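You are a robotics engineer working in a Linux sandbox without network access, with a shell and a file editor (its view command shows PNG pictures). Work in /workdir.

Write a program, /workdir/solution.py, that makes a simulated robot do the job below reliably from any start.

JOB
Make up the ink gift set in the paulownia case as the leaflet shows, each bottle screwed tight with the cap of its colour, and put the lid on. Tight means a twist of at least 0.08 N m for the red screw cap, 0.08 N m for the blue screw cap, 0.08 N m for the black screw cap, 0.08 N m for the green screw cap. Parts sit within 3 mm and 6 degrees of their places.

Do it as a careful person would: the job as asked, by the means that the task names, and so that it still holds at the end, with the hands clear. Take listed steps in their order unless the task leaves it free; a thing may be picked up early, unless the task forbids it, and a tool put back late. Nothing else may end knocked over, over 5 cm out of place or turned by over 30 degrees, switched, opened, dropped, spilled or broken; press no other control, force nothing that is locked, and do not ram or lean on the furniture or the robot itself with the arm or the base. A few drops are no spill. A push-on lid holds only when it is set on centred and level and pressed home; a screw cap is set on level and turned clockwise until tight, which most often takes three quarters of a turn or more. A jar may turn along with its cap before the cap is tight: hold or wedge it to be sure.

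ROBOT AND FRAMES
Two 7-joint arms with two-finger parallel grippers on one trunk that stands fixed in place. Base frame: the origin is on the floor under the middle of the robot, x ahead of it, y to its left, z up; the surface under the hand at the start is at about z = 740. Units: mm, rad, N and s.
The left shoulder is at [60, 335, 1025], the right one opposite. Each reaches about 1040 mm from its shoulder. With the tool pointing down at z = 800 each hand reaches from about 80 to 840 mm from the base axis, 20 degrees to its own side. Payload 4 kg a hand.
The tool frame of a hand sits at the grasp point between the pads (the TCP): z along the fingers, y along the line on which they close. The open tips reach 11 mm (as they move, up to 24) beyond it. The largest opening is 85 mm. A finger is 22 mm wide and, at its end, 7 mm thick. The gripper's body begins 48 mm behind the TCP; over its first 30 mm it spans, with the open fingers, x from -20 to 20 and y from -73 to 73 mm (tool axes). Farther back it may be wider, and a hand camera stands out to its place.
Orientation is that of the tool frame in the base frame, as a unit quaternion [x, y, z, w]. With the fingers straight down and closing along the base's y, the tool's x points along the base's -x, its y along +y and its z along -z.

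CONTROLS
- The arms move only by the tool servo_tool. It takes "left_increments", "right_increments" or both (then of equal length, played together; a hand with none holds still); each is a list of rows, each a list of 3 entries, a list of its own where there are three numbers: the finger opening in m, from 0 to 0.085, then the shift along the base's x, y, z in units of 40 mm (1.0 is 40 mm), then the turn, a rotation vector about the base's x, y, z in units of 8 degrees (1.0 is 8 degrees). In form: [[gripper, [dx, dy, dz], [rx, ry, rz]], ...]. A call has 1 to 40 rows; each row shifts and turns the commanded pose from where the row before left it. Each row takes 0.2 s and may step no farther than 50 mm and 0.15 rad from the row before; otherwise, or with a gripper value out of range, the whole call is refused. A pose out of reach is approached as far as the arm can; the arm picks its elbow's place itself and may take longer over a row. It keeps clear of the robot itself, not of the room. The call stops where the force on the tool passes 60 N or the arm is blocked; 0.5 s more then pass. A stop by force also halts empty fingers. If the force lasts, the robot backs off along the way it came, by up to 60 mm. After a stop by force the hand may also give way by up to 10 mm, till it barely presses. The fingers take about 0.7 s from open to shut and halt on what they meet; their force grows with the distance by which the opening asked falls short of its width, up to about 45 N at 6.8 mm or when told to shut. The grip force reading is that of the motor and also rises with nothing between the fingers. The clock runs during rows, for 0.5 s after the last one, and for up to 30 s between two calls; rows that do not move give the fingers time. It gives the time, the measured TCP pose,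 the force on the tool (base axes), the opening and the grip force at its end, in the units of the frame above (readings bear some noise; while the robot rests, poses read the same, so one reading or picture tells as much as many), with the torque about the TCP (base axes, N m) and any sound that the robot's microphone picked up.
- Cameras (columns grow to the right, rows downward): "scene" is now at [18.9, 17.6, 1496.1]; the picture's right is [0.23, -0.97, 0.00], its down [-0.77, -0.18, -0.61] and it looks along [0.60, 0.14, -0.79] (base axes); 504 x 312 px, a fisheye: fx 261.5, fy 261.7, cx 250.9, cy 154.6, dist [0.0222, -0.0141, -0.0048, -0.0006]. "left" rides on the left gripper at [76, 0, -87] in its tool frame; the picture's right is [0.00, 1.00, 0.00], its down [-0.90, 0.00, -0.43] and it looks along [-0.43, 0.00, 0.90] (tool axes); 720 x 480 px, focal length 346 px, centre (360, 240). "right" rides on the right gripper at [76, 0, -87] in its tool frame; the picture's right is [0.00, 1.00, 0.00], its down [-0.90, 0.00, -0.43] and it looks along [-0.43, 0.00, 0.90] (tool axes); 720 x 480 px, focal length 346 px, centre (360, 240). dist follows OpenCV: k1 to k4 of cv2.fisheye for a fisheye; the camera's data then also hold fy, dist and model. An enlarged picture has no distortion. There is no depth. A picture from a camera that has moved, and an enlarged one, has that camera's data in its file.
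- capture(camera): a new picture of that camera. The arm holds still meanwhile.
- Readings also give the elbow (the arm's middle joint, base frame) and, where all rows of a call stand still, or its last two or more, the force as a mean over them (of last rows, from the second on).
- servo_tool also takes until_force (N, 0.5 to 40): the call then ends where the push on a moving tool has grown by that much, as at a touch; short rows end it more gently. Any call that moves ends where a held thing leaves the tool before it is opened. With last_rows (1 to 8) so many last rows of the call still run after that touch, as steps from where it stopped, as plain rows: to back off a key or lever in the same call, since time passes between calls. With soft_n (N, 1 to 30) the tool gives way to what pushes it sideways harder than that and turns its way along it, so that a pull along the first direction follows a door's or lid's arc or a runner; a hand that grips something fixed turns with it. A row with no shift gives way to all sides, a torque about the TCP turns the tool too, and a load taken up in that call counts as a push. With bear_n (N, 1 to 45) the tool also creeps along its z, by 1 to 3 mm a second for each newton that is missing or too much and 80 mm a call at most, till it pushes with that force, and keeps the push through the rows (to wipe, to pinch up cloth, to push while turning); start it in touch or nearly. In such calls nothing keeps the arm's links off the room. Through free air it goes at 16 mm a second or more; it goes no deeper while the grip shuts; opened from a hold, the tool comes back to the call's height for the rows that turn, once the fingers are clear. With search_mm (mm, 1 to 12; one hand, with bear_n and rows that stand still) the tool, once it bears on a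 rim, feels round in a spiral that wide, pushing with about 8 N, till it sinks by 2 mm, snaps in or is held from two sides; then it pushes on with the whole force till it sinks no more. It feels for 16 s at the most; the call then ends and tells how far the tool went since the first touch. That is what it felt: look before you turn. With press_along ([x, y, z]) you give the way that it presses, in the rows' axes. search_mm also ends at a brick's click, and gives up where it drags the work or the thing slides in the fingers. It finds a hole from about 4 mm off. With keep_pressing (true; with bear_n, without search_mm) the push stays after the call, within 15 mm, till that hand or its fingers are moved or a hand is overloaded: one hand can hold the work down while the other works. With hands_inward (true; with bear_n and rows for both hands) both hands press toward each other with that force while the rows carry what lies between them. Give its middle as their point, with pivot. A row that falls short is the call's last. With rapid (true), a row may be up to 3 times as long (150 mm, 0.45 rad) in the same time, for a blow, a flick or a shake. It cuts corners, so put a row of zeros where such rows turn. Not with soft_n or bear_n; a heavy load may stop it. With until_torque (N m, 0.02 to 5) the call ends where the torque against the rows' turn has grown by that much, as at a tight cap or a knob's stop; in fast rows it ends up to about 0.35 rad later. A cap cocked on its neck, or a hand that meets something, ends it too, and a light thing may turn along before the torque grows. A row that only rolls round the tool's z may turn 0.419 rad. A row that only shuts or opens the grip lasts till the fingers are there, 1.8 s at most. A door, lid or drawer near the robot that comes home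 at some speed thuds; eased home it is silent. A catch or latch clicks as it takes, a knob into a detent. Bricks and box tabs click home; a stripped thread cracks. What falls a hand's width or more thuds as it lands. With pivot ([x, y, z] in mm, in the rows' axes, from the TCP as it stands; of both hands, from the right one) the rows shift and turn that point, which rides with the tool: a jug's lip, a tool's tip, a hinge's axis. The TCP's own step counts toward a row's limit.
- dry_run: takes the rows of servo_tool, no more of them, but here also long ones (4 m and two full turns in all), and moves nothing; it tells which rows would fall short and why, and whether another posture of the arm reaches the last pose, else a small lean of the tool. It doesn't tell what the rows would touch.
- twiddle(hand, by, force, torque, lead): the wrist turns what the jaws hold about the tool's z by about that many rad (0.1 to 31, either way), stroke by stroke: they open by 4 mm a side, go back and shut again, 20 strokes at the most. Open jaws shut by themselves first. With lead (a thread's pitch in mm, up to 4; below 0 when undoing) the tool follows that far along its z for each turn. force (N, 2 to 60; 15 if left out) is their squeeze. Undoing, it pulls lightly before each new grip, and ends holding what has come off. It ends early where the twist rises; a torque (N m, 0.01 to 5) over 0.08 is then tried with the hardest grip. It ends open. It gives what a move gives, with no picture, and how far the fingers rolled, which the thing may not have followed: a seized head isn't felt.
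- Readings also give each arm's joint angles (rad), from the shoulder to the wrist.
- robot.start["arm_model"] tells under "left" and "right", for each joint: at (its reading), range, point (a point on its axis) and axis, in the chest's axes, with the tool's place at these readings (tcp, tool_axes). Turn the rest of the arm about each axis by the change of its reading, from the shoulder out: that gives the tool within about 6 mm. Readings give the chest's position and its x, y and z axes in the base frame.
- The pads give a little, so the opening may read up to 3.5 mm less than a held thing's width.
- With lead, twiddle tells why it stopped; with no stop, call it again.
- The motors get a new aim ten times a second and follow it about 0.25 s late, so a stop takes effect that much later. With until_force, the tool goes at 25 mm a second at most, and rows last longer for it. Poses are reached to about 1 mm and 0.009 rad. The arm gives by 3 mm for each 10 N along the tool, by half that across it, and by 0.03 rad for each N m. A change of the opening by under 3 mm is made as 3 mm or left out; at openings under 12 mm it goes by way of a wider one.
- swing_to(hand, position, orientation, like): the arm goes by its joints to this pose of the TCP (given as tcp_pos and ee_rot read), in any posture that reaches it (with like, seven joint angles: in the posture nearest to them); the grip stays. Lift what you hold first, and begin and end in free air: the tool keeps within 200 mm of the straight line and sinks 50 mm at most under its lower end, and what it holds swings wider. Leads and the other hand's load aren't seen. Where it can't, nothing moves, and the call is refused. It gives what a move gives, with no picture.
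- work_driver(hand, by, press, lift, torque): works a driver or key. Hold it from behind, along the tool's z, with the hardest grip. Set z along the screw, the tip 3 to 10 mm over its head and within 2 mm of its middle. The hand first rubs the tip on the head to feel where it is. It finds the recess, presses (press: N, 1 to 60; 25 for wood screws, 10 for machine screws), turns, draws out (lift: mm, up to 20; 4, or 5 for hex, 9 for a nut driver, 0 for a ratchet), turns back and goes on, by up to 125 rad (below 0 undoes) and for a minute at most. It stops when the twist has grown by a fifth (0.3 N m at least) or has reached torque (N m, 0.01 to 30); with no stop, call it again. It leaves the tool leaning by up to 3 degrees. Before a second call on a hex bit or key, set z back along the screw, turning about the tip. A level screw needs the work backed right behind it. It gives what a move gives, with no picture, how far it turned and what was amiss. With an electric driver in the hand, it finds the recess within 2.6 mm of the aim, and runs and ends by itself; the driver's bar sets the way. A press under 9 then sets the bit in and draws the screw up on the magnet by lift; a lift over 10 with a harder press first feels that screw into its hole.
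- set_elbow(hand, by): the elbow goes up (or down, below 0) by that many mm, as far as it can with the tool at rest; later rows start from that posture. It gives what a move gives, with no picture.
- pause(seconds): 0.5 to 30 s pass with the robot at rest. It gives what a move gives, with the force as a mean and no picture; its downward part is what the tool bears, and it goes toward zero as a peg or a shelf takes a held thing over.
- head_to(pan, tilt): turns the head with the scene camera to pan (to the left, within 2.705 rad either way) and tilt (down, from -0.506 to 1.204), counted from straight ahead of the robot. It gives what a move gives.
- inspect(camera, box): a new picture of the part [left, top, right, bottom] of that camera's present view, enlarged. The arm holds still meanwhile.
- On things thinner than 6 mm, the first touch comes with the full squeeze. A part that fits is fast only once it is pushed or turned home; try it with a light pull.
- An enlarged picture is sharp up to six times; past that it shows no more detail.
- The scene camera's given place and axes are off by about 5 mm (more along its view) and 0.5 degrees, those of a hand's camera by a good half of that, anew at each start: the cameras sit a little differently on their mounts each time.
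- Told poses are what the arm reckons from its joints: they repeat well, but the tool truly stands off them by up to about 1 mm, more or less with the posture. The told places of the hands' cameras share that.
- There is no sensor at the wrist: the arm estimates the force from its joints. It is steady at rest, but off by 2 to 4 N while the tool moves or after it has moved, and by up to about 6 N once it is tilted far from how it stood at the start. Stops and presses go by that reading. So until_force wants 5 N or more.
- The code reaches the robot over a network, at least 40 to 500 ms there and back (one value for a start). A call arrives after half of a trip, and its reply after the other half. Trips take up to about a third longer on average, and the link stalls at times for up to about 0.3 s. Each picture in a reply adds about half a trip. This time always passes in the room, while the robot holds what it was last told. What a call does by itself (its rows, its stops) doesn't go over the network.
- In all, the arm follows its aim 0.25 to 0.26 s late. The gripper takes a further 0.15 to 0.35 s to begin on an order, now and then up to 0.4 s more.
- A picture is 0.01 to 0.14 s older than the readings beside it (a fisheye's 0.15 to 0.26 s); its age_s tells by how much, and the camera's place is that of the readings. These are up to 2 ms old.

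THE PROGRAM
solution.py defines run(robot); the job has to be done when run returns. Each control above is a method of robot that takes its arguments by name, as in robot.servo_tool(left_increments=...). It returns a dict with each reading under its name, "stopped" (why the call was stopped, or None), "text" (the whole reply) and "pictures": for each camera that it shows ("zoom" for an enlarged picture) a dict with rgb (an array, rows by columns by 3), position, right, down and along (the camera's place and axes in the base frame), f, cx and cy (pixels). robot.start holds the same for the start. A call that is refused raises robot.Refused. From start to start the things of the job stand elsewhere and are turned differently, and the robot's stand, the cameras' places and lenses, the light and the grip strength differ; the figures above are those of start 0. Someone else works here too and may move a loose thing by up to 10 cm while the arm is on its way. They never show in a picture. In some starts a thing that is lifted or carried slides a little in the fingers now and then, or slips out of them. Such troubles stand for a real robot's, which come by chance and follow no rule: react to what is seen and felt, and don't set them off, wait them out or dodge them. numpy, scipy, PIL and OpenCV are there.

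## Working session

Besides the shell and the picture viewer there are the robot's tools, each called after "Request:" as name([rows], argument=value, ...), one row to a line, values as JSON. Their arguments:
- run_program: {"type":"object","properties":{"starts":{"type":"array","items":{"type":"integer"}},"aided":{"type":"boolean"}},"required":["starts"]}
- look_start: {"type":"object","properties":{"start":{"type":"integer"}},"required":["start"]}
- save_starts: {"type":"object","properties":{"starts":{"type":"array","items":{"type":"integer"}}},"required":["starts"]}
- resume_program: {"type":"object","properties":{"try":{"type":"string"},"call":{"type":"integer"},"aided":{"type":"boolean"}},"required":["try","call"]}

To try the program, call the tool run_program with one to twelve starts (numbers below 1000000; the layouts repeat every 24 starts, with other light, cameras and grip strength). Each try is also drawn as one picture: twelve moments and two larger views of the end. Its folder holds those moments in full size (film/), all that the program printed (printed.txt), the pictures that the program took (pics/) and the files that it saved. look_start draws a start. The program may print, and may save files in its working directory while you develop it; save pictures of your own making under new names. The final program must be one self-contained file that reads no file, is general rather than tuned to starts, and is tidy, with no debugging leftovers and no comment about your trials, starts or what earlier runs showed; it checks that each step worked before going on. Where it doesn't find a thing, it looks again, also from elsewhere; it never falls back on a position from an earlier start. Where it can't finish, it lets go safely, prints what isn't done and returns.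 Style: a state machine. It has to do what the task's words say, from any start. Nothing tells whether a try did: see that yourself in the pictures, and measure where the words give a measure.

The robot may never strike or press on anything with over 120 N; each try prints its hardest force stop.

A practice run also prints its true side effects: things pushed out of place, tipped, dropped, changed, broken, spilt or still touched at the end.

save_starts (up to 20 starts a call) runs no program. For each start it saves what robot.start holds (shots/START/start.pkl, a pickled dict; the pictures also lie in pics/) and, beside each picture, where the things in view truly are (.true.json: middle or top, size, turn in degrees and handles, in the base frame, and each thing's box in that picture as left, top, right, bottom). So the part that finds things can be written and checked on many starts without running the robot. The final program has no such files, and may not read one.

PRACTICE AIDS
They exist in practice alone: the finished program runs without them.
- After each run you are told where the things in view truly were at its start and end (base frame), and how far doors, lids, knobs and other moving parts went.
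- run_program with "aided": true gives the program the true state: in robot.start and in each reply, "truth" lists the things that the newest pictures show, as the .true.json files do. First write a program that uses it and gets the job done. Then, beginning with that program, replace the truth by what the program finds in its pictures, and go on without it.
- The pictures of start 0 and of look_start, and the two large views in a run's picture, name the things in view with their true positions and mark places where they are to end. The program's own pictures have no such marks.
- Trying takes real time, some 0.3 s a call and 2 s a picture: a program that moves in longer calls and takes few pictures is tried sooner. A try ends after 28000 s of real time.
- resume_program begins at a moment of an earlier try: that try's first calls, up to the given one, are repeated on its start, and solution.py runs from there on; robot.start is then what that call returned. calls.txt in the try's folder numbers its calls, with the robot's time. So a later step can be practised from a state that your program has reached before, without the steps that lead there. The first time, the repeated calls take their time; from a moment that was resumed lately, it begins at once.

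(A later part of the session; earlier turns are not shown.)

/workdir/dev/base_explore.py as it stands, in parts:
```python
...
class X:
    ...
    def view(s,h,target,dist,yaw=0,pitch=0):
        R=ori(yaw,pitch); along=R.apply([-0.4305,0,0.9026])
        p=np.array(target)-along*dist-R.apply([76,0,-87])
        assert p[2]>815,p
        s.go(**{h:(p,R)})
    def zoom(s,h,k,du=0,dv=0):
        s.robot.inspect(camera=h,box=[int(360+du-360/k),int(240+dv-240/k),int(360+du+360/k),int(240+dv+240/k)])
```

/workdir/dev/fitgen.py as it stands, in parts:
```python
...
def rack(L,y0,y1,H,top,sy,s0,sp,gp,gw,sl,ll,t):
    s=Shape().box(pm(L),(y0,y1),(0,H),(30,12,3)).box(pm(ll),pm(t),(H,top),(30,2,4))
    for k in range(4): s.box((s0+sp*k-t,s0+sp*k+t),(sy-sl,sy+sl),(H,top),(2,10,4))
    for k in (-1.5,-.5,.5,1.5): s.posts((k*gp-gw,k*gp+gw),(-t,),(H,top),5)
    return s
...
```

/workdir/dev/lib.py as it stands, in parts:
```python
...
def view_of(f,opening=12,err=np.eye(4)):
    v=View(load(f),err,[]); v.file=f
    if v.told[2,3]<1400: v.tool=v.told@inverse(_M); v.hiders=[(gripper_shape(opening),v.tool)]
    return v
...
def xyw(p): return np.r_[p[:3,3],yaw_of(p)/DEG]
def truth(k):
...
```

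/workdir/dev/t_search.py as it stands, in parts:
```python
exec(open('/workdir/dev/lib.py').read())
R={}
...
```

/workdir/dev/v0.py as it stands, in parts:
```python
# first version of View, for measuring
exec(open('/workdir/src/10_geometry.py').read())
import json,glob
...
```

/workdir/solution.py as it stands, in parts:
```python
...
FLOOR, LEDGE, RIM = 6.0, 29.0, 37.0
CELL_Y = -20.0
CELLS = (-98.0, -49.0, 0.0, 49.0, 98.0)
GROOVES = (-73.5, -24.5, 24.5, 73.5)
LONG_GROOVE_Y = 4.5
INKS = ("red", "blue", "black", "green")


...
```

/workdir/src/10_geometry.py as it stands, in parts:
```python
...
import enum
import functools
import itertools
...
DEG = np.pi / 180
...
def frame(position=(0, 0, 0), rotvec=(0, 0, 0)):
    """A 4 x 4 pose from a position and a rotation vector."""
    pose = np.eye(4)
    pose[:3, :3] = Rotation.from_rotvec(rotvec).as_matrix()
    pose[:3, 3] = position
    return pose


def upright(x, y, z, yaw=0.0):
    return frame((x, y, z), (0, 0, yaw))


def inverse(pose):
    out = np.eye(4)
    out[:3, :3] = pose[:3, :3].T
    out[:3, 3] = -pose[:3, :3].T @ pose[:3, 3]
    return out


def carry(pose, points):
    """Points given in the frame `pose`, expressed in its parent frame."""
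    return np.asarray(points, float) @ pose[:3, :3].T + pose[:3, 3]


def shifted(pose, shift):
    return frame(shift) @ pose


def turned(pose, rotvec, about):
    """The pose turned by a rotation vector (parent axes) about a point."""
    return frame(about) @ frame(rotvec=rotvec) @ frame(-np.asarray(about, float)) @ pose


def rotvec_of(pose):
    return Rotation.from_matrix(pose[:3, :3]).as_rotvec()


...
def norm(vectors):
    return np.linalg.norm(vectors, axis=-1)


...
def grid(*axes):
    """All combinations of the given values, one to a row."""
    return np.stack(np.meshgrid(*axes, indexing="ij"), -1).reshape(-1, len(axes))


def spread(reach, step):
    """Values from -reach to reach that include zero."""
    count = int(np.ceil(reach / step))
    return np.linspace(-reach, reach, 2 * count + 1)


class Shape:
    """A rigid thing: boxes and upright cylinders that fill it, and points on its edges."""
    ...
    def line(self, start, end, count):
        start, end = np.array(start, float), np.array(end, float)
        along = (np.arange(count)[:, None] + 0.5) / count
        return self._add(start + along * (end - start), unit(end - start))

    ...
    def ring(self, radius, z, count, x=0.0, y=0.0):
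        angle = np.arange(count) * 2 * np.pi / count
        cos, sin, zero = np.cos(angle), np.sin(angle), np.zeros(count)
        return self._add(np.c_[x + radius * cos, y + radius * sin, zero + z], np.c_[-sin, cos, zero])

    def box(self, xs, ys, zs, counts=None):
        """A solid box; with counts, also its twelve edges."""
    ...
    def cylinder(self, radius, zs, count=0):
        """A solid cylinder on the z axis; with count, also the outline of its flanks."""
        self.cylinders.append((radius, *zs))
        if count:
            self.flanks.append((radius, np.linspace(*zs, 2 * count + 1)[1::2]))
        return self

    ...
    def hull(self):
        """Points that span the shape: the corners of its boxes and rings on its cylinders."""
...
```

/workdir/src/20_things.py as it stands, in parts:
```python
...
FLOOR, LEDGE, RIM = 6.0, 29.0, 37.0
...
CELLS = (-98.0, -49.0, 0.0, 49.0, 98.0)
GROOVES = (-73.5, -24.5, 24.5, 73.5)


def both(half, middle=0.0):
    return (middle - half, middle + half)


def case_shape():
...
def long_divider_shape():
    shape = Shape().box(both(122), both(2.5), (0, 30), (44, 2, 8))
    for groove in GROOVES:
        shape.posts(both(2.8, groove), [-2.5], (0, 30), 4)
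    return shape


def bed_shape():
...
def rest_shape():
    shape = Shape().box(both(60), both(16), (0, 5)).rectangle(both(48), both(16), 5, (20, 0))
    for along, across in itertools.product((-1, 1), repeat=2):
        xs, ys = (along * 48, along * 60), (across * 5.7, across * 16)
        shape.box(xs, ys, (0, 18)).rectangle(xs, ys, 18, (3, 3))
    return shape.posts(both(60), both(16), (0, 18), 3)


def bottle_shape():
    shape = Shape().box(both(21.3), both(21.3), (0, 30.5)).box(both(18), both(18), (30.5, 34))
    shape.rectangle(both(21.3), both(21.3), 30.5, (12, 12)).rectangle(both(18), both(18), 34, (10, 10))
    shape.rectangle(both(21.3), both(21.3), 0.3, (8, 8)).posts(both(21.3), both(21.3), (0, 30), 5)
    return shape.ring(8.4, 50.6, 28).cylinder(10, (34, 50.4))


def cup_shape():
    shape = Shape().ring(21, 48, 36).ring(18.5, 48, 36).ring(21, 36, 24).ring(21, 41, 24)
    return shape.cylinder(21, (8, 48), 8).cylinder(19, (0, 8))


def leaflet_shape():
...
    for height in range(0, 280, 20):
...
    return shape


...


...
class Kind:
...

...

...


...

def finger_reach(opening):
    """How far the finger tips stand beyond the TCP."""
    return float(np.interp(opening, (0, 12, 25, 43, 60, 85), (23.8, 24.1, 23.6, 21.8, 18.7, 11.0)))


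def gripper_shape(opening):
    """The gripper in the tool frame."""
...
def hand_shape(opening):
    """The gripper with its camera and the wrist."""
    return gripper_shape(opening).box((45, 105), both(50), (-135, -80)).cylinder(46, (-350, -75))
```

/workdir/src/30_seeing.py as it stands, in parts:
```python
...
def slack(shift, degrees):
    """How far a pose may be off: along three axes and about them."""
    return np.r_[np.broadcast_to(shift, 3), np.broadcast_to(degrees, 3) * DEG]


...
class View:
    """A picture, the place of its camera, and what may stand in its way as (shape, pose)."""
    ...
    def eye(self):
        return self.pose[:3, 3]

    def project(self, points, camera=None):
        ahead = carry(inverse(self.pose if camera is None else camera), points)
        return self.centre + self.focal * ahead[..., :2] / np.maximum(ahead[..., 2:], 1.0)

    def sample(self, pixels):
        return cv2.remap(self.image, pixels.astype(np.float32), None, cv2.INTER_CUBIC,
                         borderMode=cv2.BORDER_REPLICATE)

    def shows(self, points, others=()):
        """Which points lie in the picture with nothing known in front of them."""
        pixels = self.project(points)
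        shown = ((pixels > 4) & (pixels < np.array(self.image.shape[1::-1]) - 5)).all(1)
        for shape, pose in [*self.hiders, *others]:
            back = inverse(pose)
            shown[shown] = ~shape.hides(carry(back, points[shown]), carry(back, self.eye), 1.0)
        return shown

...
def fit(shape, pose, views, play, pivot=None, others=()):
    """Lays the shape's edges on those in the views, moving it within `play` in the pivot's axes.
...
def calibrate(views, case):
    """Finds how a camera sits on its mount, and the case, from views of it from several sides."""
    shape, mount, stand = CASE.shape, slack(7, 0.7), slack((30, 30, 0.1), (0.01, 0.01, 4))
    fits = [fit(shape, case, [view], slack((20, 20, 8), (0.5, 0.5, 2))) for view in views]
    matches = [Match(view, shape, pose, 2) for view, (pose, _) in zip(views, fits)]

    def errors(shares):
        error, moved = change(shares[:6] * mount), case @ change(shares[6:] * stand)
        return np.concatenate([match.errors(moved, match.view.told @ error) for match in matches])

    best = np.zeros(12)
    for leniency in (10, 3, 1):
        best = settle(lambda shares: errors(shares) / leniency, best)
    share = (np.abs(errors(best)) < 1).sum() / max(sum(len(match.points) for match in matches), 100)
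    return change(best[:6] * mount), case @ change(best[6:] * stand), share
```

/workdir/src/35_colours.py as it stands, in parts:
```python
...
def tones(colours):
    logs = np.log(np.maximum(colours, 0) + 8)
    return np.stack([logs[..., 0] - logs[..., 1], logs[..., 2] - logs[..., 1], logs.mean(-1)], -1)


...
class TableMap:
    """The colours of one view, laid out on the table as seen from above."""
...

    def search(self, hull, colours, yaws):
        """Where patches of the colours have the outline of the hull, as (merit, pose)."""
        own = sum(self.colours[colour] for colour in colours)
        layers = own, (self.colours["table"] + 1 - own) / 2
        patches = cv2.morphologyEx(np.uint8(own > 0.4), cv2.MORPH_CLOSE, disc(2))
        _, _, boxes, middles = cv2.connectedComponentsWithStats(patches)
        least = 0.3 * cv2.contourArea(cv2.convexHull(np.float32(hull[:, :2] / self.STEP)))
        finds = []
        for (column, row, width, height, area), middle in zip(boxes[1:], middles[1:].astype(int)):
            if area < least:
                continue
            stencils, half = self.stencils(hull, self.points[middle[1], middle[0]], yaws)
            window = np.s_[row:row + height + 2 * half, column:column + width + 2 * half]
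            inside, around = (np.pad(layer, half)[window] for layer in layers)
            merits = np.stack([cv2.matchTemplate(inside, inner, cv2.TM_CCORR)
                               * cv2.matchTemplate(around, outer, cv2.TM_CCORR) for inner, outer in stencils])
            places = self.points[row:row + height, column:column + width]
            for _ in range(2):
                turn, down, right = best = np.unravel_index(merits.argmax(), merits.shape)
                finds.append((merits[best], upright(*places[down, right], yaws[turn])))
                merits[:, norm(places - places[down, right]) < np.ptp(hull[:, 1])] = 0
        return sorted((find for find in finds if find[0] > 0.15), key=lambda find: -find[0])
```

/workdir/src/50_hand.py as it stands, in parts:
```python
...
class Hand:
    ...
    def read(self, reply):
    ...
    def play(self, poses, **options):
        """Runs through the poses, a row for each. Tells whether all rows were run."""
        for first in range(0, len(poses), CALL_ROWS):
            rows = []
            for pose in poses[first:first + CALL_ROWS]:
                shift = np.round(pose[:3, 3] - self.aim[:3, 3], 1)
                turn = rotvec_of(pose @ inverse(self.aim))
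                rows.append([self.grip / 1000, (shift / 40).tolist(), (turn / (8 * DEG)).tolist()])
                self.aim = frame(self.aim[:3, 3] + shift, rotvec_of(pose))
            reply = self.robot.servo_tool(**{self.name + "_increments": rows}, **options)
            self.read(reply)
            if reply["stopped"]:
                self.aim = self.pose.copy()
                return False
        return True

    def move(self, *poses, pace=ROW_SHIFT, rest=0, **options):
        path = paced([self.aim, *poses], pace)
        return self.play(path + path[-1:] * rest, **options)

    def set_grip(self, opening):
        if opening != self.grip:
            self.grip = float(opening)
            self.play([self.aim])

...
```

```bash
cd /workdir
python3 - <<'E'
s=open('/workdir/src/20_things.py').read()
a=s.index('def leaflet_shape'); b=s.index('def finger_reach')
s=s[:a]+'''def leaflet_shape():
    """Its foot as a solid, and lines over all of its leaning face."""
    shape = Shape().box(both(210), (0, 30), (0, 40))
    for height in range(0, 280, 20):
        shape.line((-215, 0.5 * height, height), (215, 0.5 * height, height), 30)
    return shape


def lid_shape():
    shape = Shape().box(both(130), both(52), (0, 38), (30, 14, 5))
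    return shape.box(both(45), both(7), (38, 52), (16, 4, 3))


@dataclasses.dataclass(eq=False)
class Kind:
    """What a sort of thing looks like and how it is handled."""

    shape: Shape
    sides: int = 2            # yaws in a full turn at which its outline is the same; 0 if round
    width: float = 0.0        # between the pads
    tips: float = 0.0         # height of the finger tips over its foot in a grip
    spots: tuple = (0.0,)     # where along its length it may be gripped
    entry: float = 31.0       # height over its place at which it meets the case
    drop: float = 0.0         # height over its place at which the fingers have no more room

    def yaws(self):
        return np.arange(0, 360 / self.sides, 3 * self.sides) * DEG if self.sides else np.zeros(1)


CASE = Kind(case_shape())
LEAFLET = Kind(leaflet_shape())
RACK = Kind(Shape().box(both(131.5), both(46), (0, 17), (30, 12, 3)))
REST = Kind(rest_shape())
LONG_DIVIDER = Kind(long_divider_shape(), width=5, tips=14)
SHORT_DIVIDER = Kind(Shape().box(both(24), both(2.5), (0, 30), (14, 3, 8)), width=5, tips=14)
BED = Kind(bed_shape(), width=33, tips=16, spots=(-22, 36), drop=16)
PEN = Kind(Shape().box(both(79), both(4), (0, 8)), width=7, tips=0, spots=(7,), entry=15, drop=5)
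BOTTLE = Kind(bottle_shape(), sides=4, width=20, tips=36.5)
CAP = Kind(Shape().ring(12.2, 15.8, 36).ring(12.5, 0, 24).cylinder(12.5, (0, 15.5), 4),
           sides=0, width=25, tips=3, entry=14)
CUP = Kind(cup_shape(), sides=0, width=42, tips=34)
LID = Kind(lid_shape(), width=14, tips=40, entry=8)


@dataclasses.dataclass(eq=False)
class Thing:
    name: str
    kind: Kind
    colours: tuple
    place: np.ndarray = None  # where it belongs, in the frame of the case
    pose: np.ndarray = None   # where it was last seen
    packed: bool = False

    @property
    def shape(self):
        return self.kind.shape

    @property
    def position(self):
        return self.pose[:3, 3]


def parts_in_order():
    """The parts in the order of the leaflet."""
    wood, inks = ("brown wood",), [("red", "wine"), ("blue",), ("black",), ("green",)]
    return [
        Thing("long divider", LONG_DIVIDER, wood, upright(0, LONG_GROOVE_Y, FLOOR)),
        *(Thing(f"short divider {number}", SHORT_DIVIDER, wood, upright(x, CELL_Y, FLOOR, 90 * DEG))
          for number, x in enumerate(GROOVES, 1)),
        Thing("pen bed", BED, ("wine", "red"), upright(0, BED_Y, FLOOR)),
        Thing("pen", PEN, (), upright(0, BED_Y, FLOOR + 18.5)),
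        *(Thing(f"{ink[0]} bottle", BOTTLE, ink, upright(x, CELL_Y, FLOOR)) for ink, x in zip(inks, CELLS)),
        *(Thing(f"{ink[0]} cap", CAP, ink, upright(x, CELL_Y, FLOOR + 36.5)) for ink, x in zip(inks, CELLS)),
        Thing("cup", CUP, ("white",), upright(CELLS[-1], CELL_Y, FLOOR)),
        Thing("lid", LID, ("pale wood", "white"), upright(0, 0, LEDGE)),
    ]


'''+s[b:]
s=s.replace('''CELL_Y = -20.0
''','''CELL_Y, LONG_GROOVE_Y, BED_Y = -20.0, 4.5, 24.5
''').replace('''LONG_GROOVE_Y = 4.5
INKS = ("red", "blue", "black", "green")
''','')
open('/workdir/src/20_things.py','w').write(s)
s=open('/workdir/src/10_geometry.py').read()
s=s.replace('import enum\n','import dataclasses\nimport enum\n')
open('/workdir/src/10_geometry.py','w').write(s)
s=open('/workdir/src/30_seeing.py').read()
s=s.replace('SHAPES["case"]','CASE.shape')
open('/workdir/src/30_seeing.py','w').write(s)
s=open('/workdir/dev/lib.py').read()
s=s[:s.index('KINDS=')]
open('/workdir/dev/lib.py','w').write(s)
E
ls runs/005_start1/pics/*.png | tr '\n' ' '; python3 - <<'E'
exec(open('/workdir/dev/lib.py').read())
# rectified pictures of the pen on its rest from many hand views
ims=[]
for k in (0,3,8,9,10,11,12,16,18,22):
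    T=truth(k); p=T['rest']
    n=0
    for f in sorted(glob.glob(f'runs/008_start{k}/pics/*t.png'))[2:]:
        v=view_of(f)
        if v.eye[2]<1050 and v.shows(carry(p,[[-80,0,17],[95,0,17],[0,0,17]])).all() and n<2:
            P=carry(p,grid(np.arange(22,-22,-.3),np.arange(-110,110,.3),[17.])[:,[1,0,2]]).reshape(147,-1,3)
            ims.append(np.clip(v.sample(v.project(P)),0,255)[:,:,::-1].astype(np.uint8)); n+=1
ims=ims[:16]
cv2.imwrite('view/a.png',np.hstack([np.vstack(ims[:8]),np.vstack(ims[8:])]))
E
```

```text
runs/005_start1/pics/000_left.png runs/005_start1/pics/000_right.png runs/005_start1/pics/000_scene.png runs/005_start1/pics/002_right.png runs/005_start1/pics/003_zoom.png runs/005_start1/pics/004_zoom.png runs/005_start1/pics/005_zoom.png runs/005_start1/pics/006_zoom.png runs/005_start1/pics/009_right.png runs/005_start1/pics/010_zoom.png runs/005_start1/pics/011_zoom.png runs/005_start1/pics/013_right.png runs/005_start1/pics/014_zoom.png runs/005_start1/pics/017_zoom.png runs/005_start1/pics/019_zoom.png runs/005_start1/pics/022_zoom.png runs/005_start1/pics/024_zoom.png runs/005_start1/pics/027_zoom.png runs/005_start1/pics/029_zoom.png runs/005_start1/pics/032_zoom.png runs/005_start1/pics/034_zoom.png runs/005_start1/pics/038_zoom.png runs/005_start1/pics/041_zoom.png runs/005_start1/pics/043_zoom.png runs/005_start1/pics/046_zoom.png runs/005_start1/pics/048_zoom.png runs/005_start1/pics/052_zoom.png runs/005_start1/pics/055_zoom.png runs/005_start1/pics/057_zoom.png Traceback (most recent call last):
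  File "<stdin>", line 13, in <module>
    return _nx.concatenate(arrs, 1, dtype=dtype, casting=casting)
           ~~~~~~~~~~~~~~~^^^^^^^^^^^^^^^^^^^^^^^^^^^^^^^^^^^^^^^
ValueError: all the input array dimensions except for the concatenation axis must match exactly, but along dimension 0, the array at index 0 has size 1176 and the array at index 1 has size 294
```

View /workdir/view/a.png

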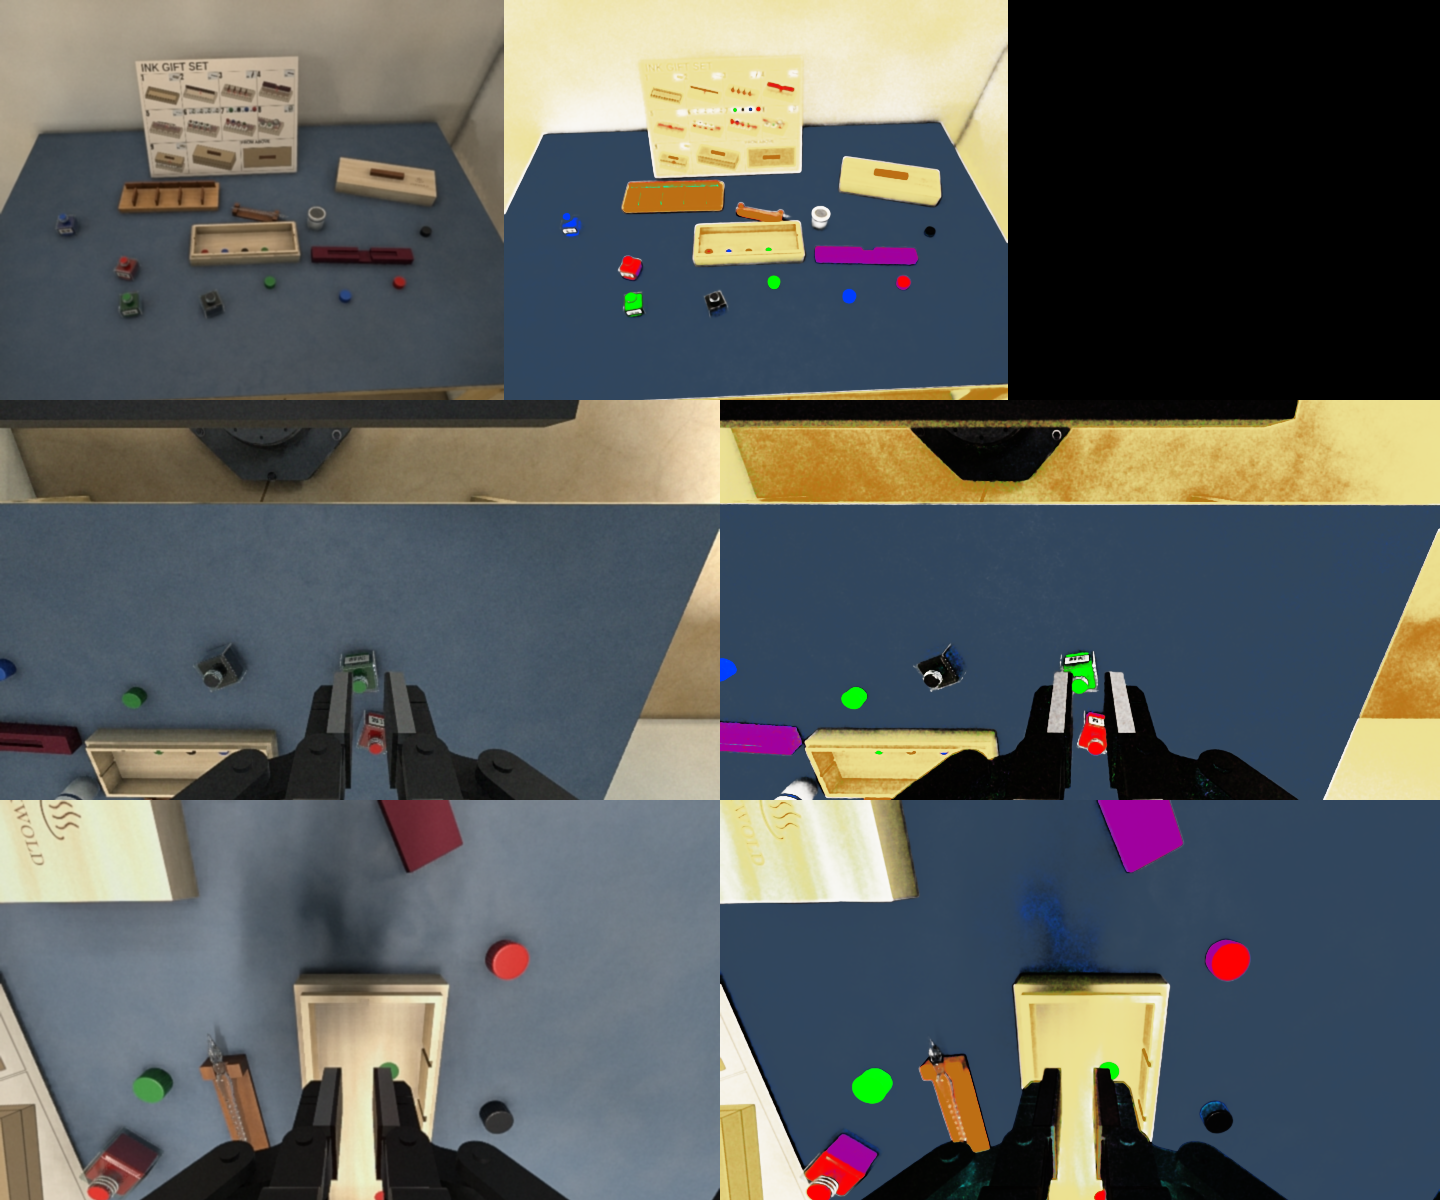

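```bash
cd /workdir && python3 - <<'E'
exec(open('/workdir/dev/lib.py').read())
ims=[]
for k in (0,3,8,9,10,11,12,16,18,22):
    T=truth(k); p=T['rest']
    n=0
    for f in sorted(glob.glob(f'runs/008_start{k}/pics/*t.png'))[2:]:
        v=view_of(f)
        if v.eye[2]<1050 and v.shows(carry(p,[[-80,0,17],[95,0,17],[0,0,17]])).all() and n<2:
            q,s=fit(REST.shape,p,[v],slack((8,8,4),(.1,.1,4))); print(k,round(s,2),end='; ')
            P=carry(q,grid(np.arange(22,-22,-.3),np.arange(-110,110,.3),[17.])[:,[1,0,2]]).reshape(147,-1,3)
            ims.append(np.clip(v.sample(v.project(P)),0,255)[:,:,::-1].astype(np.uint8)); n+=1
cv2.imwrite('view/a.png',np.hstack([np.vstack(ims[:5]),np.vstack(ims[5:10])]))
E
```

```text
0 0.97; 0 0.97; 3 0.98; 3 0.98; 8 0.92; 8 0.98; 16 0.96; 16 0.94; 22 0.98; 22 0.98; 
```

View /workdir/view/a.png

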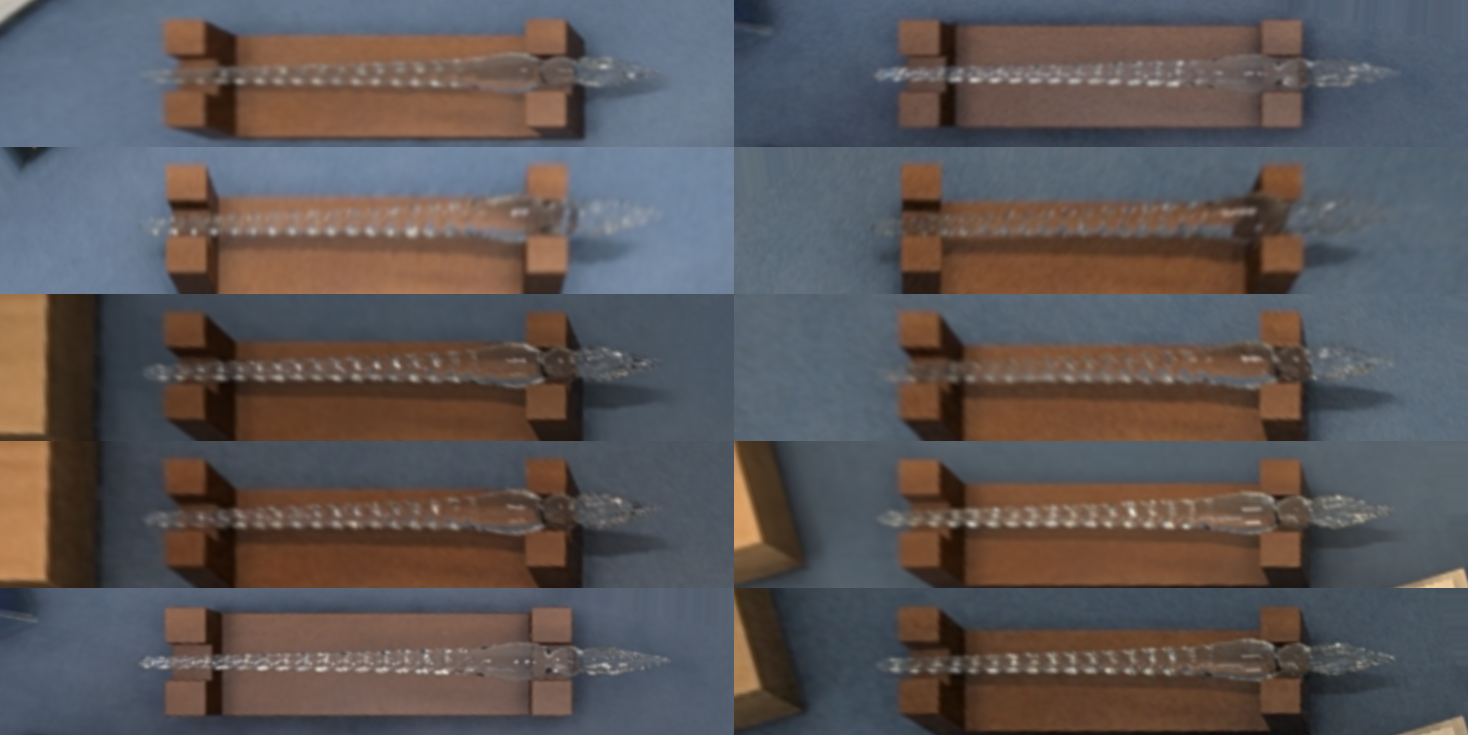

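```bash
cd /workdir && python3 - <<'E'
s=open('src/35_colours.py').read()
s=s.replace('''    def search(self, hull, colours, yaws):
        """Where patches of the colours have the outline of the hull, as (merit, pose)."""
        own = sum(self.colours[colour] for colour in colours)
''','''    def search(self, hull, colours, yaws, known):
        """Where patches of the colours, other than the known ones, have the outline of the hull.

        Gives (merit, pose), the best first.
        """
        own = sum(self.colours[colour] for colour in colours)
        patchy = own > 0.1
        own[patchy] *= self.view.shows(self.points[patchy], known, margin=3)
''')
s+='''def glint_fit(view, pose, play):
    """Lays the glass pen's pattern of glints on the picture. Gives the pose and how well it fits."""
    step = 0.5
    along, across = np.meshgrid(spread(90, step), spread(8, step))
    radius = np.interp(along, (-79, -77, 20, 21, 52, 53, 62, 80), (-1, 2, 4, -1, -1, 3.5, 4, -0.1))
    glinting = np.abs(across) <= radius
    pattern = np.float32(glinting / glinting.sum() - ~glinting / (~glinting).sum())
    shifts = spread(round(play[0]), step), spread(round(play[1]), step)
    strip = np.meshgrid(spread(90 + shifts[0][-1], step), spread(8 + shifts[1][-1], step), [PEN_AXIS])
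    results = []
    for yaw in spread(play[5], 0.6 * DEG):
        trial = pose @ upright(0, 0, 0, yaw)
        points = carry(trial, np.concatenate(strip, -1))
        light = tones(view.sample(view.project(points)))[..., 2]
        glints = np.clip(cv2.morphologyEx(light, cv2.MORPH_TOPHAT, np.ones((1, 9))) / 0.15, 0, 1) ** 2
        shown = view.shows(points.reshape(-1, 3)).reshape(light.shape)
        merits = cv2.matchTemplate(np.float32(np.where(shown, glints - 0.12, 0)), pattern, cv2.TM_CCORR)
        _, merit, _, (x, y) = cv2.minMaxLoc(merits)
        results.append((trial @ frame((shifts[0][x], shifts[1][y], 0)), merit))
    return max(results, key=lambda result: result[1])


'''
open('src/35_colours.py','w').write(s)
s=open('src/30_seeing.py').read()
s=s.replace("def shows(self, points, others=()):","def shows(self, points, others=(), margin=1.0):").replace("carry(back, self.eye), 1.0)","carry(back, self.eye), margin)")
open('src/30_seeing.py','w').write(s)
s=open('src/20_things.py').read()
s=s.replace("GROOVES = (-73.5, -24.5, 24.5, 73.5)\n","GROOVES = (-73.5, -24.5, 24.5, 73.5)\nPEN_AXIS = 4.0\n")
open('src/20_things.py','w').write(s)
E
cat > dev/t3.py <<'E'
exec(open('/workdir/dev/lib.py').read())
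for k in (0,3,8,9,10,11,12,16,18,22):
    T=truth(k); p=T['rest']
    for f in sorted(glob.glob(f'runs/008_start{k}/pics/*t.png'))[2:]:
        v=view_of(f)
        if v.shows(carry(p,[[-95,0,17],[95,0,17],[0,0,17]])).all():
            q,s=fit(REST.shape,p,[v],slack((8,8,4),(.1,.1,4)))
            out=[]
            for yaw in (0,np.pi):
                g=q@upright(0,0,0,yaw)@frame((9,0,13)); t=time.time()
                r,m=glint_fit(v,g,slack((5,2,0),1.2)); out+=[*xyw(inverse(g)@r)[[0,1,3]],m]
            print(k,os.path.basename(f),int(norm(v.eye-p[:3,3])),round(s,2),np.array(out),round(time.time()-t,2))
E
export OMP_NUM_THREADS=1 OPENBLAS_NUM_THREADS=1; python3 dev/t3.py
```

```text
0 013_left.png 461 0.98 [-1.96 -2.04  1.2   0.02  1.52 -0.97  1.2   0.02] 0.08
0 018_left.png 295 0.97 [ 2.01 -0.48  0.6   0.23  4.    0.5   0.    0.15] 0.08
0 023_left.png 297 0.97 [-3.98 -2.04  0.6   0.17  5.04  1.89 -1.2   0.11] 0.08
0 032_right.png 436 0.98 [-4.5  -0.05  0.6   0.09 -3.5   0.07 -1.2   0.08] 0.08
0 037_right.png 298 0.98 [-3.98 -1.54  0.6   0.16 -4.97  1.6  -1.2   0.08] 0.08
0 042_right.png 295 0.98 [ 3.01 -0.47  0.6   0.22  4.5   0.5   0.    0.15] 0.08
3 013_left.png 445 0.97 [ 5.    0.1   1.2   0.12 -3.01  0.44  1.2   0.08] 0.08
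3 018_left.png 317 0.98 [ 3.52 -0.93  1.2   0.29 -1.51  0.47  1.2   0.16] 0.08
3 032_right.png 464 0.98 [-1.49 -0.52  0.6   0.28  3.99  1.04  0.6   0.19] 0.08
3 042_right.png 318 0.98 [-1.49 -1.02  0.6   0.25  4.03  1.42 -1.2   0.15] 0.08
8 013_right.png 439 0.94 [-1.   -1.    0.    0.28  4.02  0.92 -1.2   0.19] 0.08
8 020_right.png 250 0.92 [ 1.5   0.    0.    0.3  -4.    0.08 -1.2   0.2 ] 0.08
8 032_left.png 417 0.93 [5.   0.   0.   0.08 4.5  0.09 1.2  0.07] 0.08
8 040_left.png 249 0.98 [ 1.5  -0.5   0.    0.24 -2.49  0.55 -1.2   0.15] 0.08
9 013_right.png 457 0.86 [ 2.51 -0.47  0.6   0.1  -5.01  0.95  0.6   0.06] 0.08
9 032_left.png 415 0.94 [-4.01 -0.42 -1.2   0.02 -2.96 -2.06  1.2   0.03] 0.08
10 013_right.png 481 0.96 [-3.    0.03 -0.6   0.18 -4.99 -0.6   1.2   0.14] 0.08
10 030_left.png 502 0.92 [-3.46 -2.07  1.2   0.1   1.04  1.98 -1.2   0.07] 0.08
11 013_right.png 504 0.94 [-5.   -1.    0.    0.22 -3.    1.    0.    0.14] 0.08
11 030_left.png 478 0.94 [ 5.    0.    0.    0.06 -1.99  0.54 -1.2   0.07] 0.08
11 032_left.png 394 0.96 [-4.49 -1.05  0.6   0.07 -5.01  0.4   1.2   0.04] 0.08
12 013_right.png 487 0.93 [-0.98 -1.02  1.2   0.13 -2.52  0.95  1.2   0.09] 0.08
12 030_left.png 483 0.89 [ 4.99 -0.55 -0.6   0.03 -3.99  0.58 -1.2   0.05] 0.08
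12 032_left.png 394 0.92 [-3.52  0.93  1.2   0.05  3.5   0.07  1.2   0.05] 0.08
16 018_right.png 320 0.96 [ 2.02 -1.98  0.6   0.05 -1.96 -2.04  1.2   0.06] 0.08
16 023_right.png 315 0.94 [ 4.03 -1.42  1.2   0.14  4.54  1.91 -1.2   0.1 ] 0.08
16 032_left.png 477 0.96 [-1.5  -0.02  0.6   0.09  3.51 -0.43  1.2   0.07] 0.08
16 037_left.png 315 0.95 [ 4.52 -0.91  1.2   0.14 -4.97  1.6  -1.2   0.08] 0.08
16 042_left.png 319 0.97 [-3.   -0.06  1.2   0.09 -4.96 -2.1   1.2   0.07] 0.08
18 010_left.png 528 0.91 [-4.01 -0.42 -1.2   0.   -2.49 -1.03  0.6   0.03] 0.08
18 013_left.png 431 0.89 [ 4.99 -0.55 -0.6   0.02 -3.    0.03 -0.6   0.02] 0.08
18 032_right.png 482 0.94 [-3.    0.06 -1.2   0.02 -2.96  2.06 -1.2   0.01] 0.08
22 013_right.png 431 0.97 [-1.   -1.    0.    0.32  3.    1.    0.    0.21] 0.08
22 023_right.png 291 0.98 [-0.49 -0.51  1.2   0.34  3.99  1.04  0.6   0.2 ] 0.08
22 032_left.png 463 0.96 [-1.02  0.98  1.2   0.13 -5.   -0.45 -0.6   0.08] 0.08
22 037_left.png 290 0.98 [ 4.    0.08  1.2   0.35 -1.51  0.47  1.2   0.21] 0.08
22 042_left.png 298 0.99 [-4.49 -1.05  0.6   0.18 -4.97  1.6  -1.2   0.13] 0.08
```

```bash
cd /workdir && cat > src/40_scene.py <<'E'
# ---------------------------------------------------------------- the scene

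def level_slack(shift, degrees):
    """The slack of a thing that stands on its foot."""
    return slack((shift, shift, 0.8), (0.1, 0.1, degrees))


HALF_TURN = upright(0, 0, 0, np.pi)


class Scene:
    """What is known of the things on the table."""

    def __init__(self):
        self.case = Thing("case", CASE, ("pale wood", "white"))
        self.rack = Thing("divider rack", RACK, ("brown wood",))
        self.rest = Thing("pen rest", REST, ("brown wood",))
        self.leaflet = Thing("leaflet", LEAFLET, ("pale wood", "white"))
        self.parts = parts_in_order()
        self.things = [self.case, self.rack, self.rest, self.leaflet, *self.parts]

    def others(self, *left_out):
        return [thing for thing in self.things if thing.pose is not None and thing not in left_out]

    def solids(self, *left_out):
        return [(thing.shape, thing.pose) for thing in self.others(*left_out)]

    def of_kind(self, *kinds):
        return [thing for kind in kinds for thing in self.things if thing.kind is kind]

    def candidates(self, thing, maps):
        """Places where the colours and the outline suggest the thing, as (view, merit, pose)."""
        known = [(other.shape, other.pose) for other in self.others(thing)
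                 if set(other.colours) & set(thing.colours)]
        return [(table_map.view, merit, pose) for table_map in maps for merit, pose
                in table_map.search(thing.shape.hull(), thing.colours, thing.kind.yaws(), known)[:3]]

    def locate(self, thing, maps):
        """Looks for a thing that stands on the table. Notes where, and tells whether it is there."""
        play = level_slack(9, 3 * thing.kind.sides)
        finds = []
        for view, merit, rough in self.candidates(thing, maps):
            pose, share = fit(thing.shape, rough, [view], play, others=self.solids(thing))
            finds.append((merit * share ** 3, merit, share, pose))
        trace("locate", thing, sorted(finds, key=lambda find: -find[0]))
        finds = [find for find in finds if find[1] > 0.2 and find[2] > 0.55]
        if finds:
            thing.pose = max(finds, key=lambda find: find[0])[3]
        return bool(finds)

    def refine(self, thing, view, play, guess=None):
        """Measures a thing anew near where it is expected. Tells whether it is there."""
        guess = thing.pose if guess is None else guess
        pose, share = fit(thing.shape, guess, [view], play, others=self.solids(thing))
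        trace("refine", thing, view, guess, pose, share, self.solids(thing))
        if share > 0.6:
            thing.pose = pose
        return share > 0.6

    def survey(self, maps):
        """Finds what stands on the table, the large things first."""
        for thing in self.of_kind(LID, RACK, BED, REST, LEAFLET, BOTTLE, CUP, CAP):
            if thing is self.leaflet:
                self.find_leaflet(maps)
            elif not thing.packed:
                self.locate(thing, maps)

    def find_leaflet(self, maps):
        finds = self.candidates(self.leaflet, maps)
        if finds:
            pose = max(finds, key=lambda find: find[1])[2]
            self.leaflet.pose = pose if pose[0, 1] > 0 else pose @ HALF_TURN

    def orient(self, thing, view):
        """Settles which way round a nearly symmetric thing stands."""
        fits = [fit(thing.shape, thing.pose @ turn, [view], level_slack(1.5, 1), others=self.solids(thing))
                for turn in (np.eye(4), HALF_TURN)]
        trace("orient", thing, fits)
        thing.pose = max(fits, key=lambda result: result[1])[0]

    def fill_rack(self, view):
        """Notes the dividers in the slots of the rack; the long one shows which side is which."""
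        long, *shorts = self.of_kind(LONG_DIVIDER, SHORT_DIVIDER)
        slot = frame((0, 30, 8))
        self.rack.pose = max(
            (self.rack.pose, self.rack.pose @ HALF_TURN), key=lambda rack:
            fit(long.shape, rack @ slot, [view], level_slack(3, 1), others=[(RACK.shape, rack)])[1])
        long.pose = self.rack.pose @ slot
        for short, x in zip(shorts, (-90, -30, 30, 90)):
            short.pose = self.rack.pose @ upright(x, -14, 8, 90 * DEG)


E
python3 - <<'E'
s=open('/workdir/src/50_hand.py').read()
s=s.replace('''            if reply["stopped"]:
''','''            trace("play", self, len(rows), options, reply)
            if reply["stopped"] or "stopped in row" in self.report:
''')
s=s.replace('''    def set_grip(self, opening):''','''    def move_exactly(self, goal, pace=12):
        """Moves through free air and corrects what is left of the error."""
        self.move(goal, pace=pace, rest=2)
        for _ in range(2):
            shift, turn = self.pose[:3, 3] - goal[:3, 3], rotvec_of(self.pose @ inverse(goal))
            shift, turn = shift * (np.abs(shift) > 0.7), turn * (np.abs(turn) > 0.35 * DEG)
            if shift.any() or turn.any():
                self.aim = shifted(turned(goal, turn, goal[:3, 3]), shift)
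                self.move(goal, pace=pace, rest=2)

    def look(self, box=None):
        """A picture from the hand's camera; with a box, an enlarged one."""
        if box is None:
            picture = self.robot.capture(camera=self.name)["pictures"][self.name]
        else:
            picture = self.robot.inspect(camera=self.name, box=box)["pictures"]["zoom"]
        return View(picture, self.camera_error, [(gripper_shape(self.opening), self.pose)])

    def set_grip(self, opening):''')
s=s.rstrip()+'''


class Head:
    """The head with the scene camera."""

    EYE = np.array([20.0, 0.0, 1495.0])
    FOCAL, CENTRE = 261.0, np.array([252, 156])

    def __init__(self, robot, hands):
        self.robot, self.hands = robot, hands
        self.camera_error = np.eye(4)

    def look(self, point, span):
        """An enlarged picture that is about `span` wide at the point."""
        away = point - self.EYE
        self.robot.head_to(pan=float(np.arctan2(away[1], away[0])),
                           tilt=float(min(np.arctan2(-away[2], norm(away[:2])), 1.2)))
        half = int(np.clip(self.FOCAL * np.arctan(span / 2 / norm(away)), 42, 150))
        box = np.r_[self.CENTRE - half, self.CENTRE + half].tolist()
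        picture = self.robot.inspect(camera="scene", box=box)["pictures"]["zoom"]
        return View(picture, self.camera_error, [(hand_shape(hand.opening), hand.pose) for hand in self.hands])


'''
open('/workdir/src/50_hand.py','w').write(s)
E
cat > dev/t_survey.py <<'E'
exec(open('/workdir/dev/lib.py').read())
TN={'divider rack':'rack','pen rest':'rest','pen bed':'flocked pen bed','lid':'paulownia case lid','cup':'porcelain rinse cup'}
for c in ('red','blue','black','green'): TN[c+' bottle']=f'square {c} ink bottle'; TN[c+' cap']=c+' screw cap'
def trace(tag,*a):
    if tag=='locate':
        th,f=a; t=T.get(TN.get(th.name))
        print(th.name[:9],*['%.2f/%.2f:%s'%(x[1],x[2],'?' if t is None else int(norm(x[3][:2,3]-t[:2,3]))) for x in f[:2]],end=' | ')
for k in (0,3,8,9,10,11,12,16,18,22):
    T=truth(k); v=view_of(glob.glob(f'runs/008_start{k}/pics/*zoom.png')[0]); m=[TableMap(v)]
    print('\n',k,end=' ');t0=time.time()
    S=Scene(); S.locate(S.case,m); S.survey(m); print('leaflet',xyw(S.leaflet.pose) if S.leaflet.pose is not None else None,round(time.time()-t0,1))
E
export OMP_NUM_THREADS=1 OPENBLAS_NUM_THREADS=1; python3 dev/t_survey.py
```

```text
 0 case 0.69/0.64:? 0.63/0.50:? | lid 0.69/0.97:1 0.40/0.47:364 | divider r 0.79/0.91:12 0.46/0.58:90 | pen bed 0.82/0.86:0 0.66/0.68:36 | pen rest 0.46/0.85:4 0.33/0.53:31 | red bottl 0.55/0.65:10 0.19/0.24:43 | blue bott 0.60/0.66:0 0.28/0.27:185 | black bot 0.43/0.52:6 0.20/0.17:41 | green bot 0.50/0.60:8 0.25/0.21:622 | cup 0.52/0.81:1 0.17/0.16:42 | red cap 0.85/0.99:1 0.16/0.24:24 | blue cap 0.88/0.89:4 0.18/0.73:195 | black cap 0.47/0.93:2 0.47/0.90:239 | green cap 0.84/0.97:2 0.21/0.27:21 | leaflet [825.  80. 740. -90.] 2.4

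 3 case 0.65/0.67:? 0.62/0.46:? | lid 0.70/0.94:6 0.37/0.46:92 | divider r 0.69/0.81:7 0.42/0.63:102 | pen bed 0.83/0.89:6 0.69/0.64:16 | pen rest 0.47/0.67:12 0.33/0.49:36 | red bottl 0.61/0.61:6 0.30/0.36:43 | blue bott 0.60/0.70:8 0.28/0.23:322 | black bot 0.41/0.60:12 0.20/0.24:710 | green bot 0.48/0.78:6 0.18/0.56:40 | cup 0.50/0.87:8 0.18/0.32:45 | red cap 0.83/0.99:6 | blue cap 0.84/0.95:5 0.17/0.21:25 | black cap 0.63/0.93:5 0.24/0.71:129 | green cap 0.86/0.98:? 0.25/0.25:? | leaflet [890.  -57.5 740.  -84. ] 3.1

 8 case 0.71/0.70:? 0.54/0.43:? | lid 0.55/0.86:6 0.40/0.51:467 | divider r 0.75/0.76:8 0.45/0.54:89 | pen bed 0.82/0.91:4 0.66/0.59:40 | pen rest 0.35/0.84:15 0.26/0.72:30 | red bottl 0.56/0.75:8 0.23/0.31:26 | blue bott 0.42/0.79:6 0.17/0.36:29 | black bot 0.47/0.84:7 0.16/0.29:38 | green bot 0.44/0.69:9 0.19/0.24:28 | cup 0.64/0.88:3 0.22/0.69:352 | red cap 0.87/0.99:4 0.16/0.25:23 | blue cap 0.90/0.98:6 0.25/0.29:20 | black cap 0.50/0.94:7 0.17/0.73:363 | green cap 0.87/0.97:6 0.22/0.32:19 | leaflet [845.  60. 740. -90.] 2.8

 9 case 0.64/0.71:? 0.64/0.47:? | lid 0.69/0.96:7 0.37/0.46:587 | divider r 0.71/0.90:7 0.44/0.56:95 | pen bed 0.86/0.88:3 0.72/0.65:28 | pen rest 0.48/0.67:12 0.34/0.51:20 | red bottl 0.65/0.72:8 0.25/0.20:29 | blue bott 0.55/0.68:9 0.24/0.26:41 | black bot 0.54/0.63:10 0.26/0.35:515 | green bot 0.48/0.69:9 0.22/0.31:40 | cup 0.40/0.81:4 0.16/0.45:363 | red cap 0.87/0.99:5 0.16/0.26:20 | blue cap 0.91/0.98:6 0.25/0.27:17 | black cap 0.57/0.95:5 0.26/0.71:309 | green cap 0.83/0.99:? | leaflet [832.5 150.  740.  -90. ] 2.7

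 10 case 0.67/0.67:? 0.59/0.44:? | lid 0.68/0.88:12 0.39/0.51:483 | divider r 0.72/0.77:15 0.38/0.62:120 | pen bed 0.80/0.84:12 0.64/0.65:50 | pen rest 0.45/0.77:12 0.34/0.50:27 | red bottl 0.44/0.70:13 0.25/0.52:42 | blue bott 0.45/0.67:14 0.18/0.41:26 | black bot 0.48/0.54:17 0.18/0.25:483 | green bot 0.42/0.53:18 0.27/0.20:625 | cup 0.55/0.86:12 0.20/0.51:578 | red cap 0.87/0.99:11 0.22/0.26:28 | blue cap 0.89/0.94:11 0.22/0.19:29 | black cap 0.59/0.91:12 0.48/0.86:481 | green cap 0.87/0.92:? 0.49/0.80:? | leaflet [822.5 120.  740.  -84. ] 2.5

 11 case 0.63/0.69:? 0.59/0.38:? | lid 0.67/0.94:13 0.37/0.51:527 | divider r 0.72/0.96:8 0.44/0.61:101 | pen bed 0.78/0.85:13 0.62/0.66:44 | pen rest 0.50/0.67:4 0.27/0.66:105 | red bottl 0.29/0.62:5 0.29/0.23:624 | blue bott 0.66/0.62:7 0.29/0.32:174 | black bot 0.55/0.73:9 0.32/0.24:46 | green bot 0.51/0.62:6 0.26/0.25:755 | cup 0.42/0.84:15 0.17/0.07:350 | red cap 0.87/1.00:9 | blue cap 0.88/0.96:7 0.19/0.22:29 | black cap 0.65/0.95:12 0.28/0.71:229 | green cap 0.86/0.98:? 0.26/0.37:? | leaflet [857.5 112.5 740.  -90. ] 2.4

 12 case 0.66/0.68:? 0.60/0.41:? | lid 0.65/0.93:6 0.36/0.51:89 | divider r 0.68/0.88:5 0.41/0.48:86 | pen bed 0.75/0.87:6 0.62/0.59:24 | pen rest 0.47/0.97:5 0.33/0.55:35 | red bottl 0.53/0.83:6 0.22/0.42:51 | blue bott 0.68/0.65:4 0.24/0.45:44 | black bot 0.53/0.64:3 0.21/0.42:51 | green bot 0.25/0.20:546 | cup 0.44/0.88:5 0.24/0.08:253 | red cap 0.87/1.00:4 | blue cap 0.46/0.85:7 | black cap 0.61/0.96:3 0.26/0.73:137 | green cap 0.87/0.98:6 0.25/0.32:28 | leaflet [862.5 100.  740.  -90. ] 2.1

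 16 case 0.65/0.65:? 0.58/0.38:? | lid 0.58/0.61:12 0.29/0.52:506 | divider r 0.67/0.88:5 0.38/0.62:108 | pen bed 0.74/0.83:4 0.62/0.61:43 | pen rest 0.44/0.72:10 0.33/0.44:629 | red bottl 0.61/0.62:11 0.28/0.18:38 | blue bott 0.61/0.64:6 0.27/0.29:42 | black bot 0.46/0.61:11 0.17/0.26:512 | green bot 0.52/0.60:9 0.18/0.51:587 | cup 0.41/0.85:7 0.17/0.05:382 | red cap 0.86/0.98:5 0.22/0.31:28 | blue cap 0.84/0.95:5 0.17/0.51:423 | black cap 0.53/0.93:5 0.26/0.67:550 | green cap 0.64/0.95:? | leaflet [857.5 127.5 740.  -84. ] 2.7

 18 case 0.65/0.59:? 0.61/0.38:? | lid 0.69/0.91:8 0.36/0.49:513 | divider r 0.67/0.89:11 0.40/0.59:103 | pen bed 0.74/0.93:7 0.60/0.62:32 | pen rest 0.43/0.68:15 0.31/0.52:17 | red bottl 0.56/0.64:11 0.21/0.42:34 | blue bott 0.68/0.64:10 0.28/0.19:338 | black bot 0.51/0.64:13 0.29/0.48:605 | green bot 0.52/0.73:11 0.24/0.40:429 | cup 0.32/0.63:8 0.20/0.44:35 | red cap 0.86/0.99:9 | blue cap 0.87/0.95:8 0.20/0.71:785 | black cap 0.58/0.92:10 0.30/0.64:441 | green cap 0.84/0.96:10 | leaflet [862.5  95.  740.  -90. ] 2.7

 22 case 0.67/0.66:? 0.59/0.50:? | lid 0.67/0.89:18 0.38/0.37:92 | divider r 0.67/0.91:16 0.41/0.54:81 | pen bed 0.80/0.84:15 0.64/0.66:48 | pen rest 0.38/0.76:17 0.27/0.52:27 | red bottl 0.56/0.52:15 0.29/0.26:625 | blue bott 0.37/0.63:17 0.31/0.18:711 | black bot 0.52/0.72:15 0.17/0.66:164 | green bot 0.45/0.66:17 0.17/0.46:27 | cup 0.63/0.87:14 0.23/0.23:31 | red cap 0.88/0.99:16 0.41/0.63:609 | blue cap 0.89/0.94:15 0.17/0.21:21 | black cap 0.66/0.92:17 0.23/0.41:731 | green cap 0.88/0.96:? | leaflet [875.  40. 740. -90.] 3.3
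```

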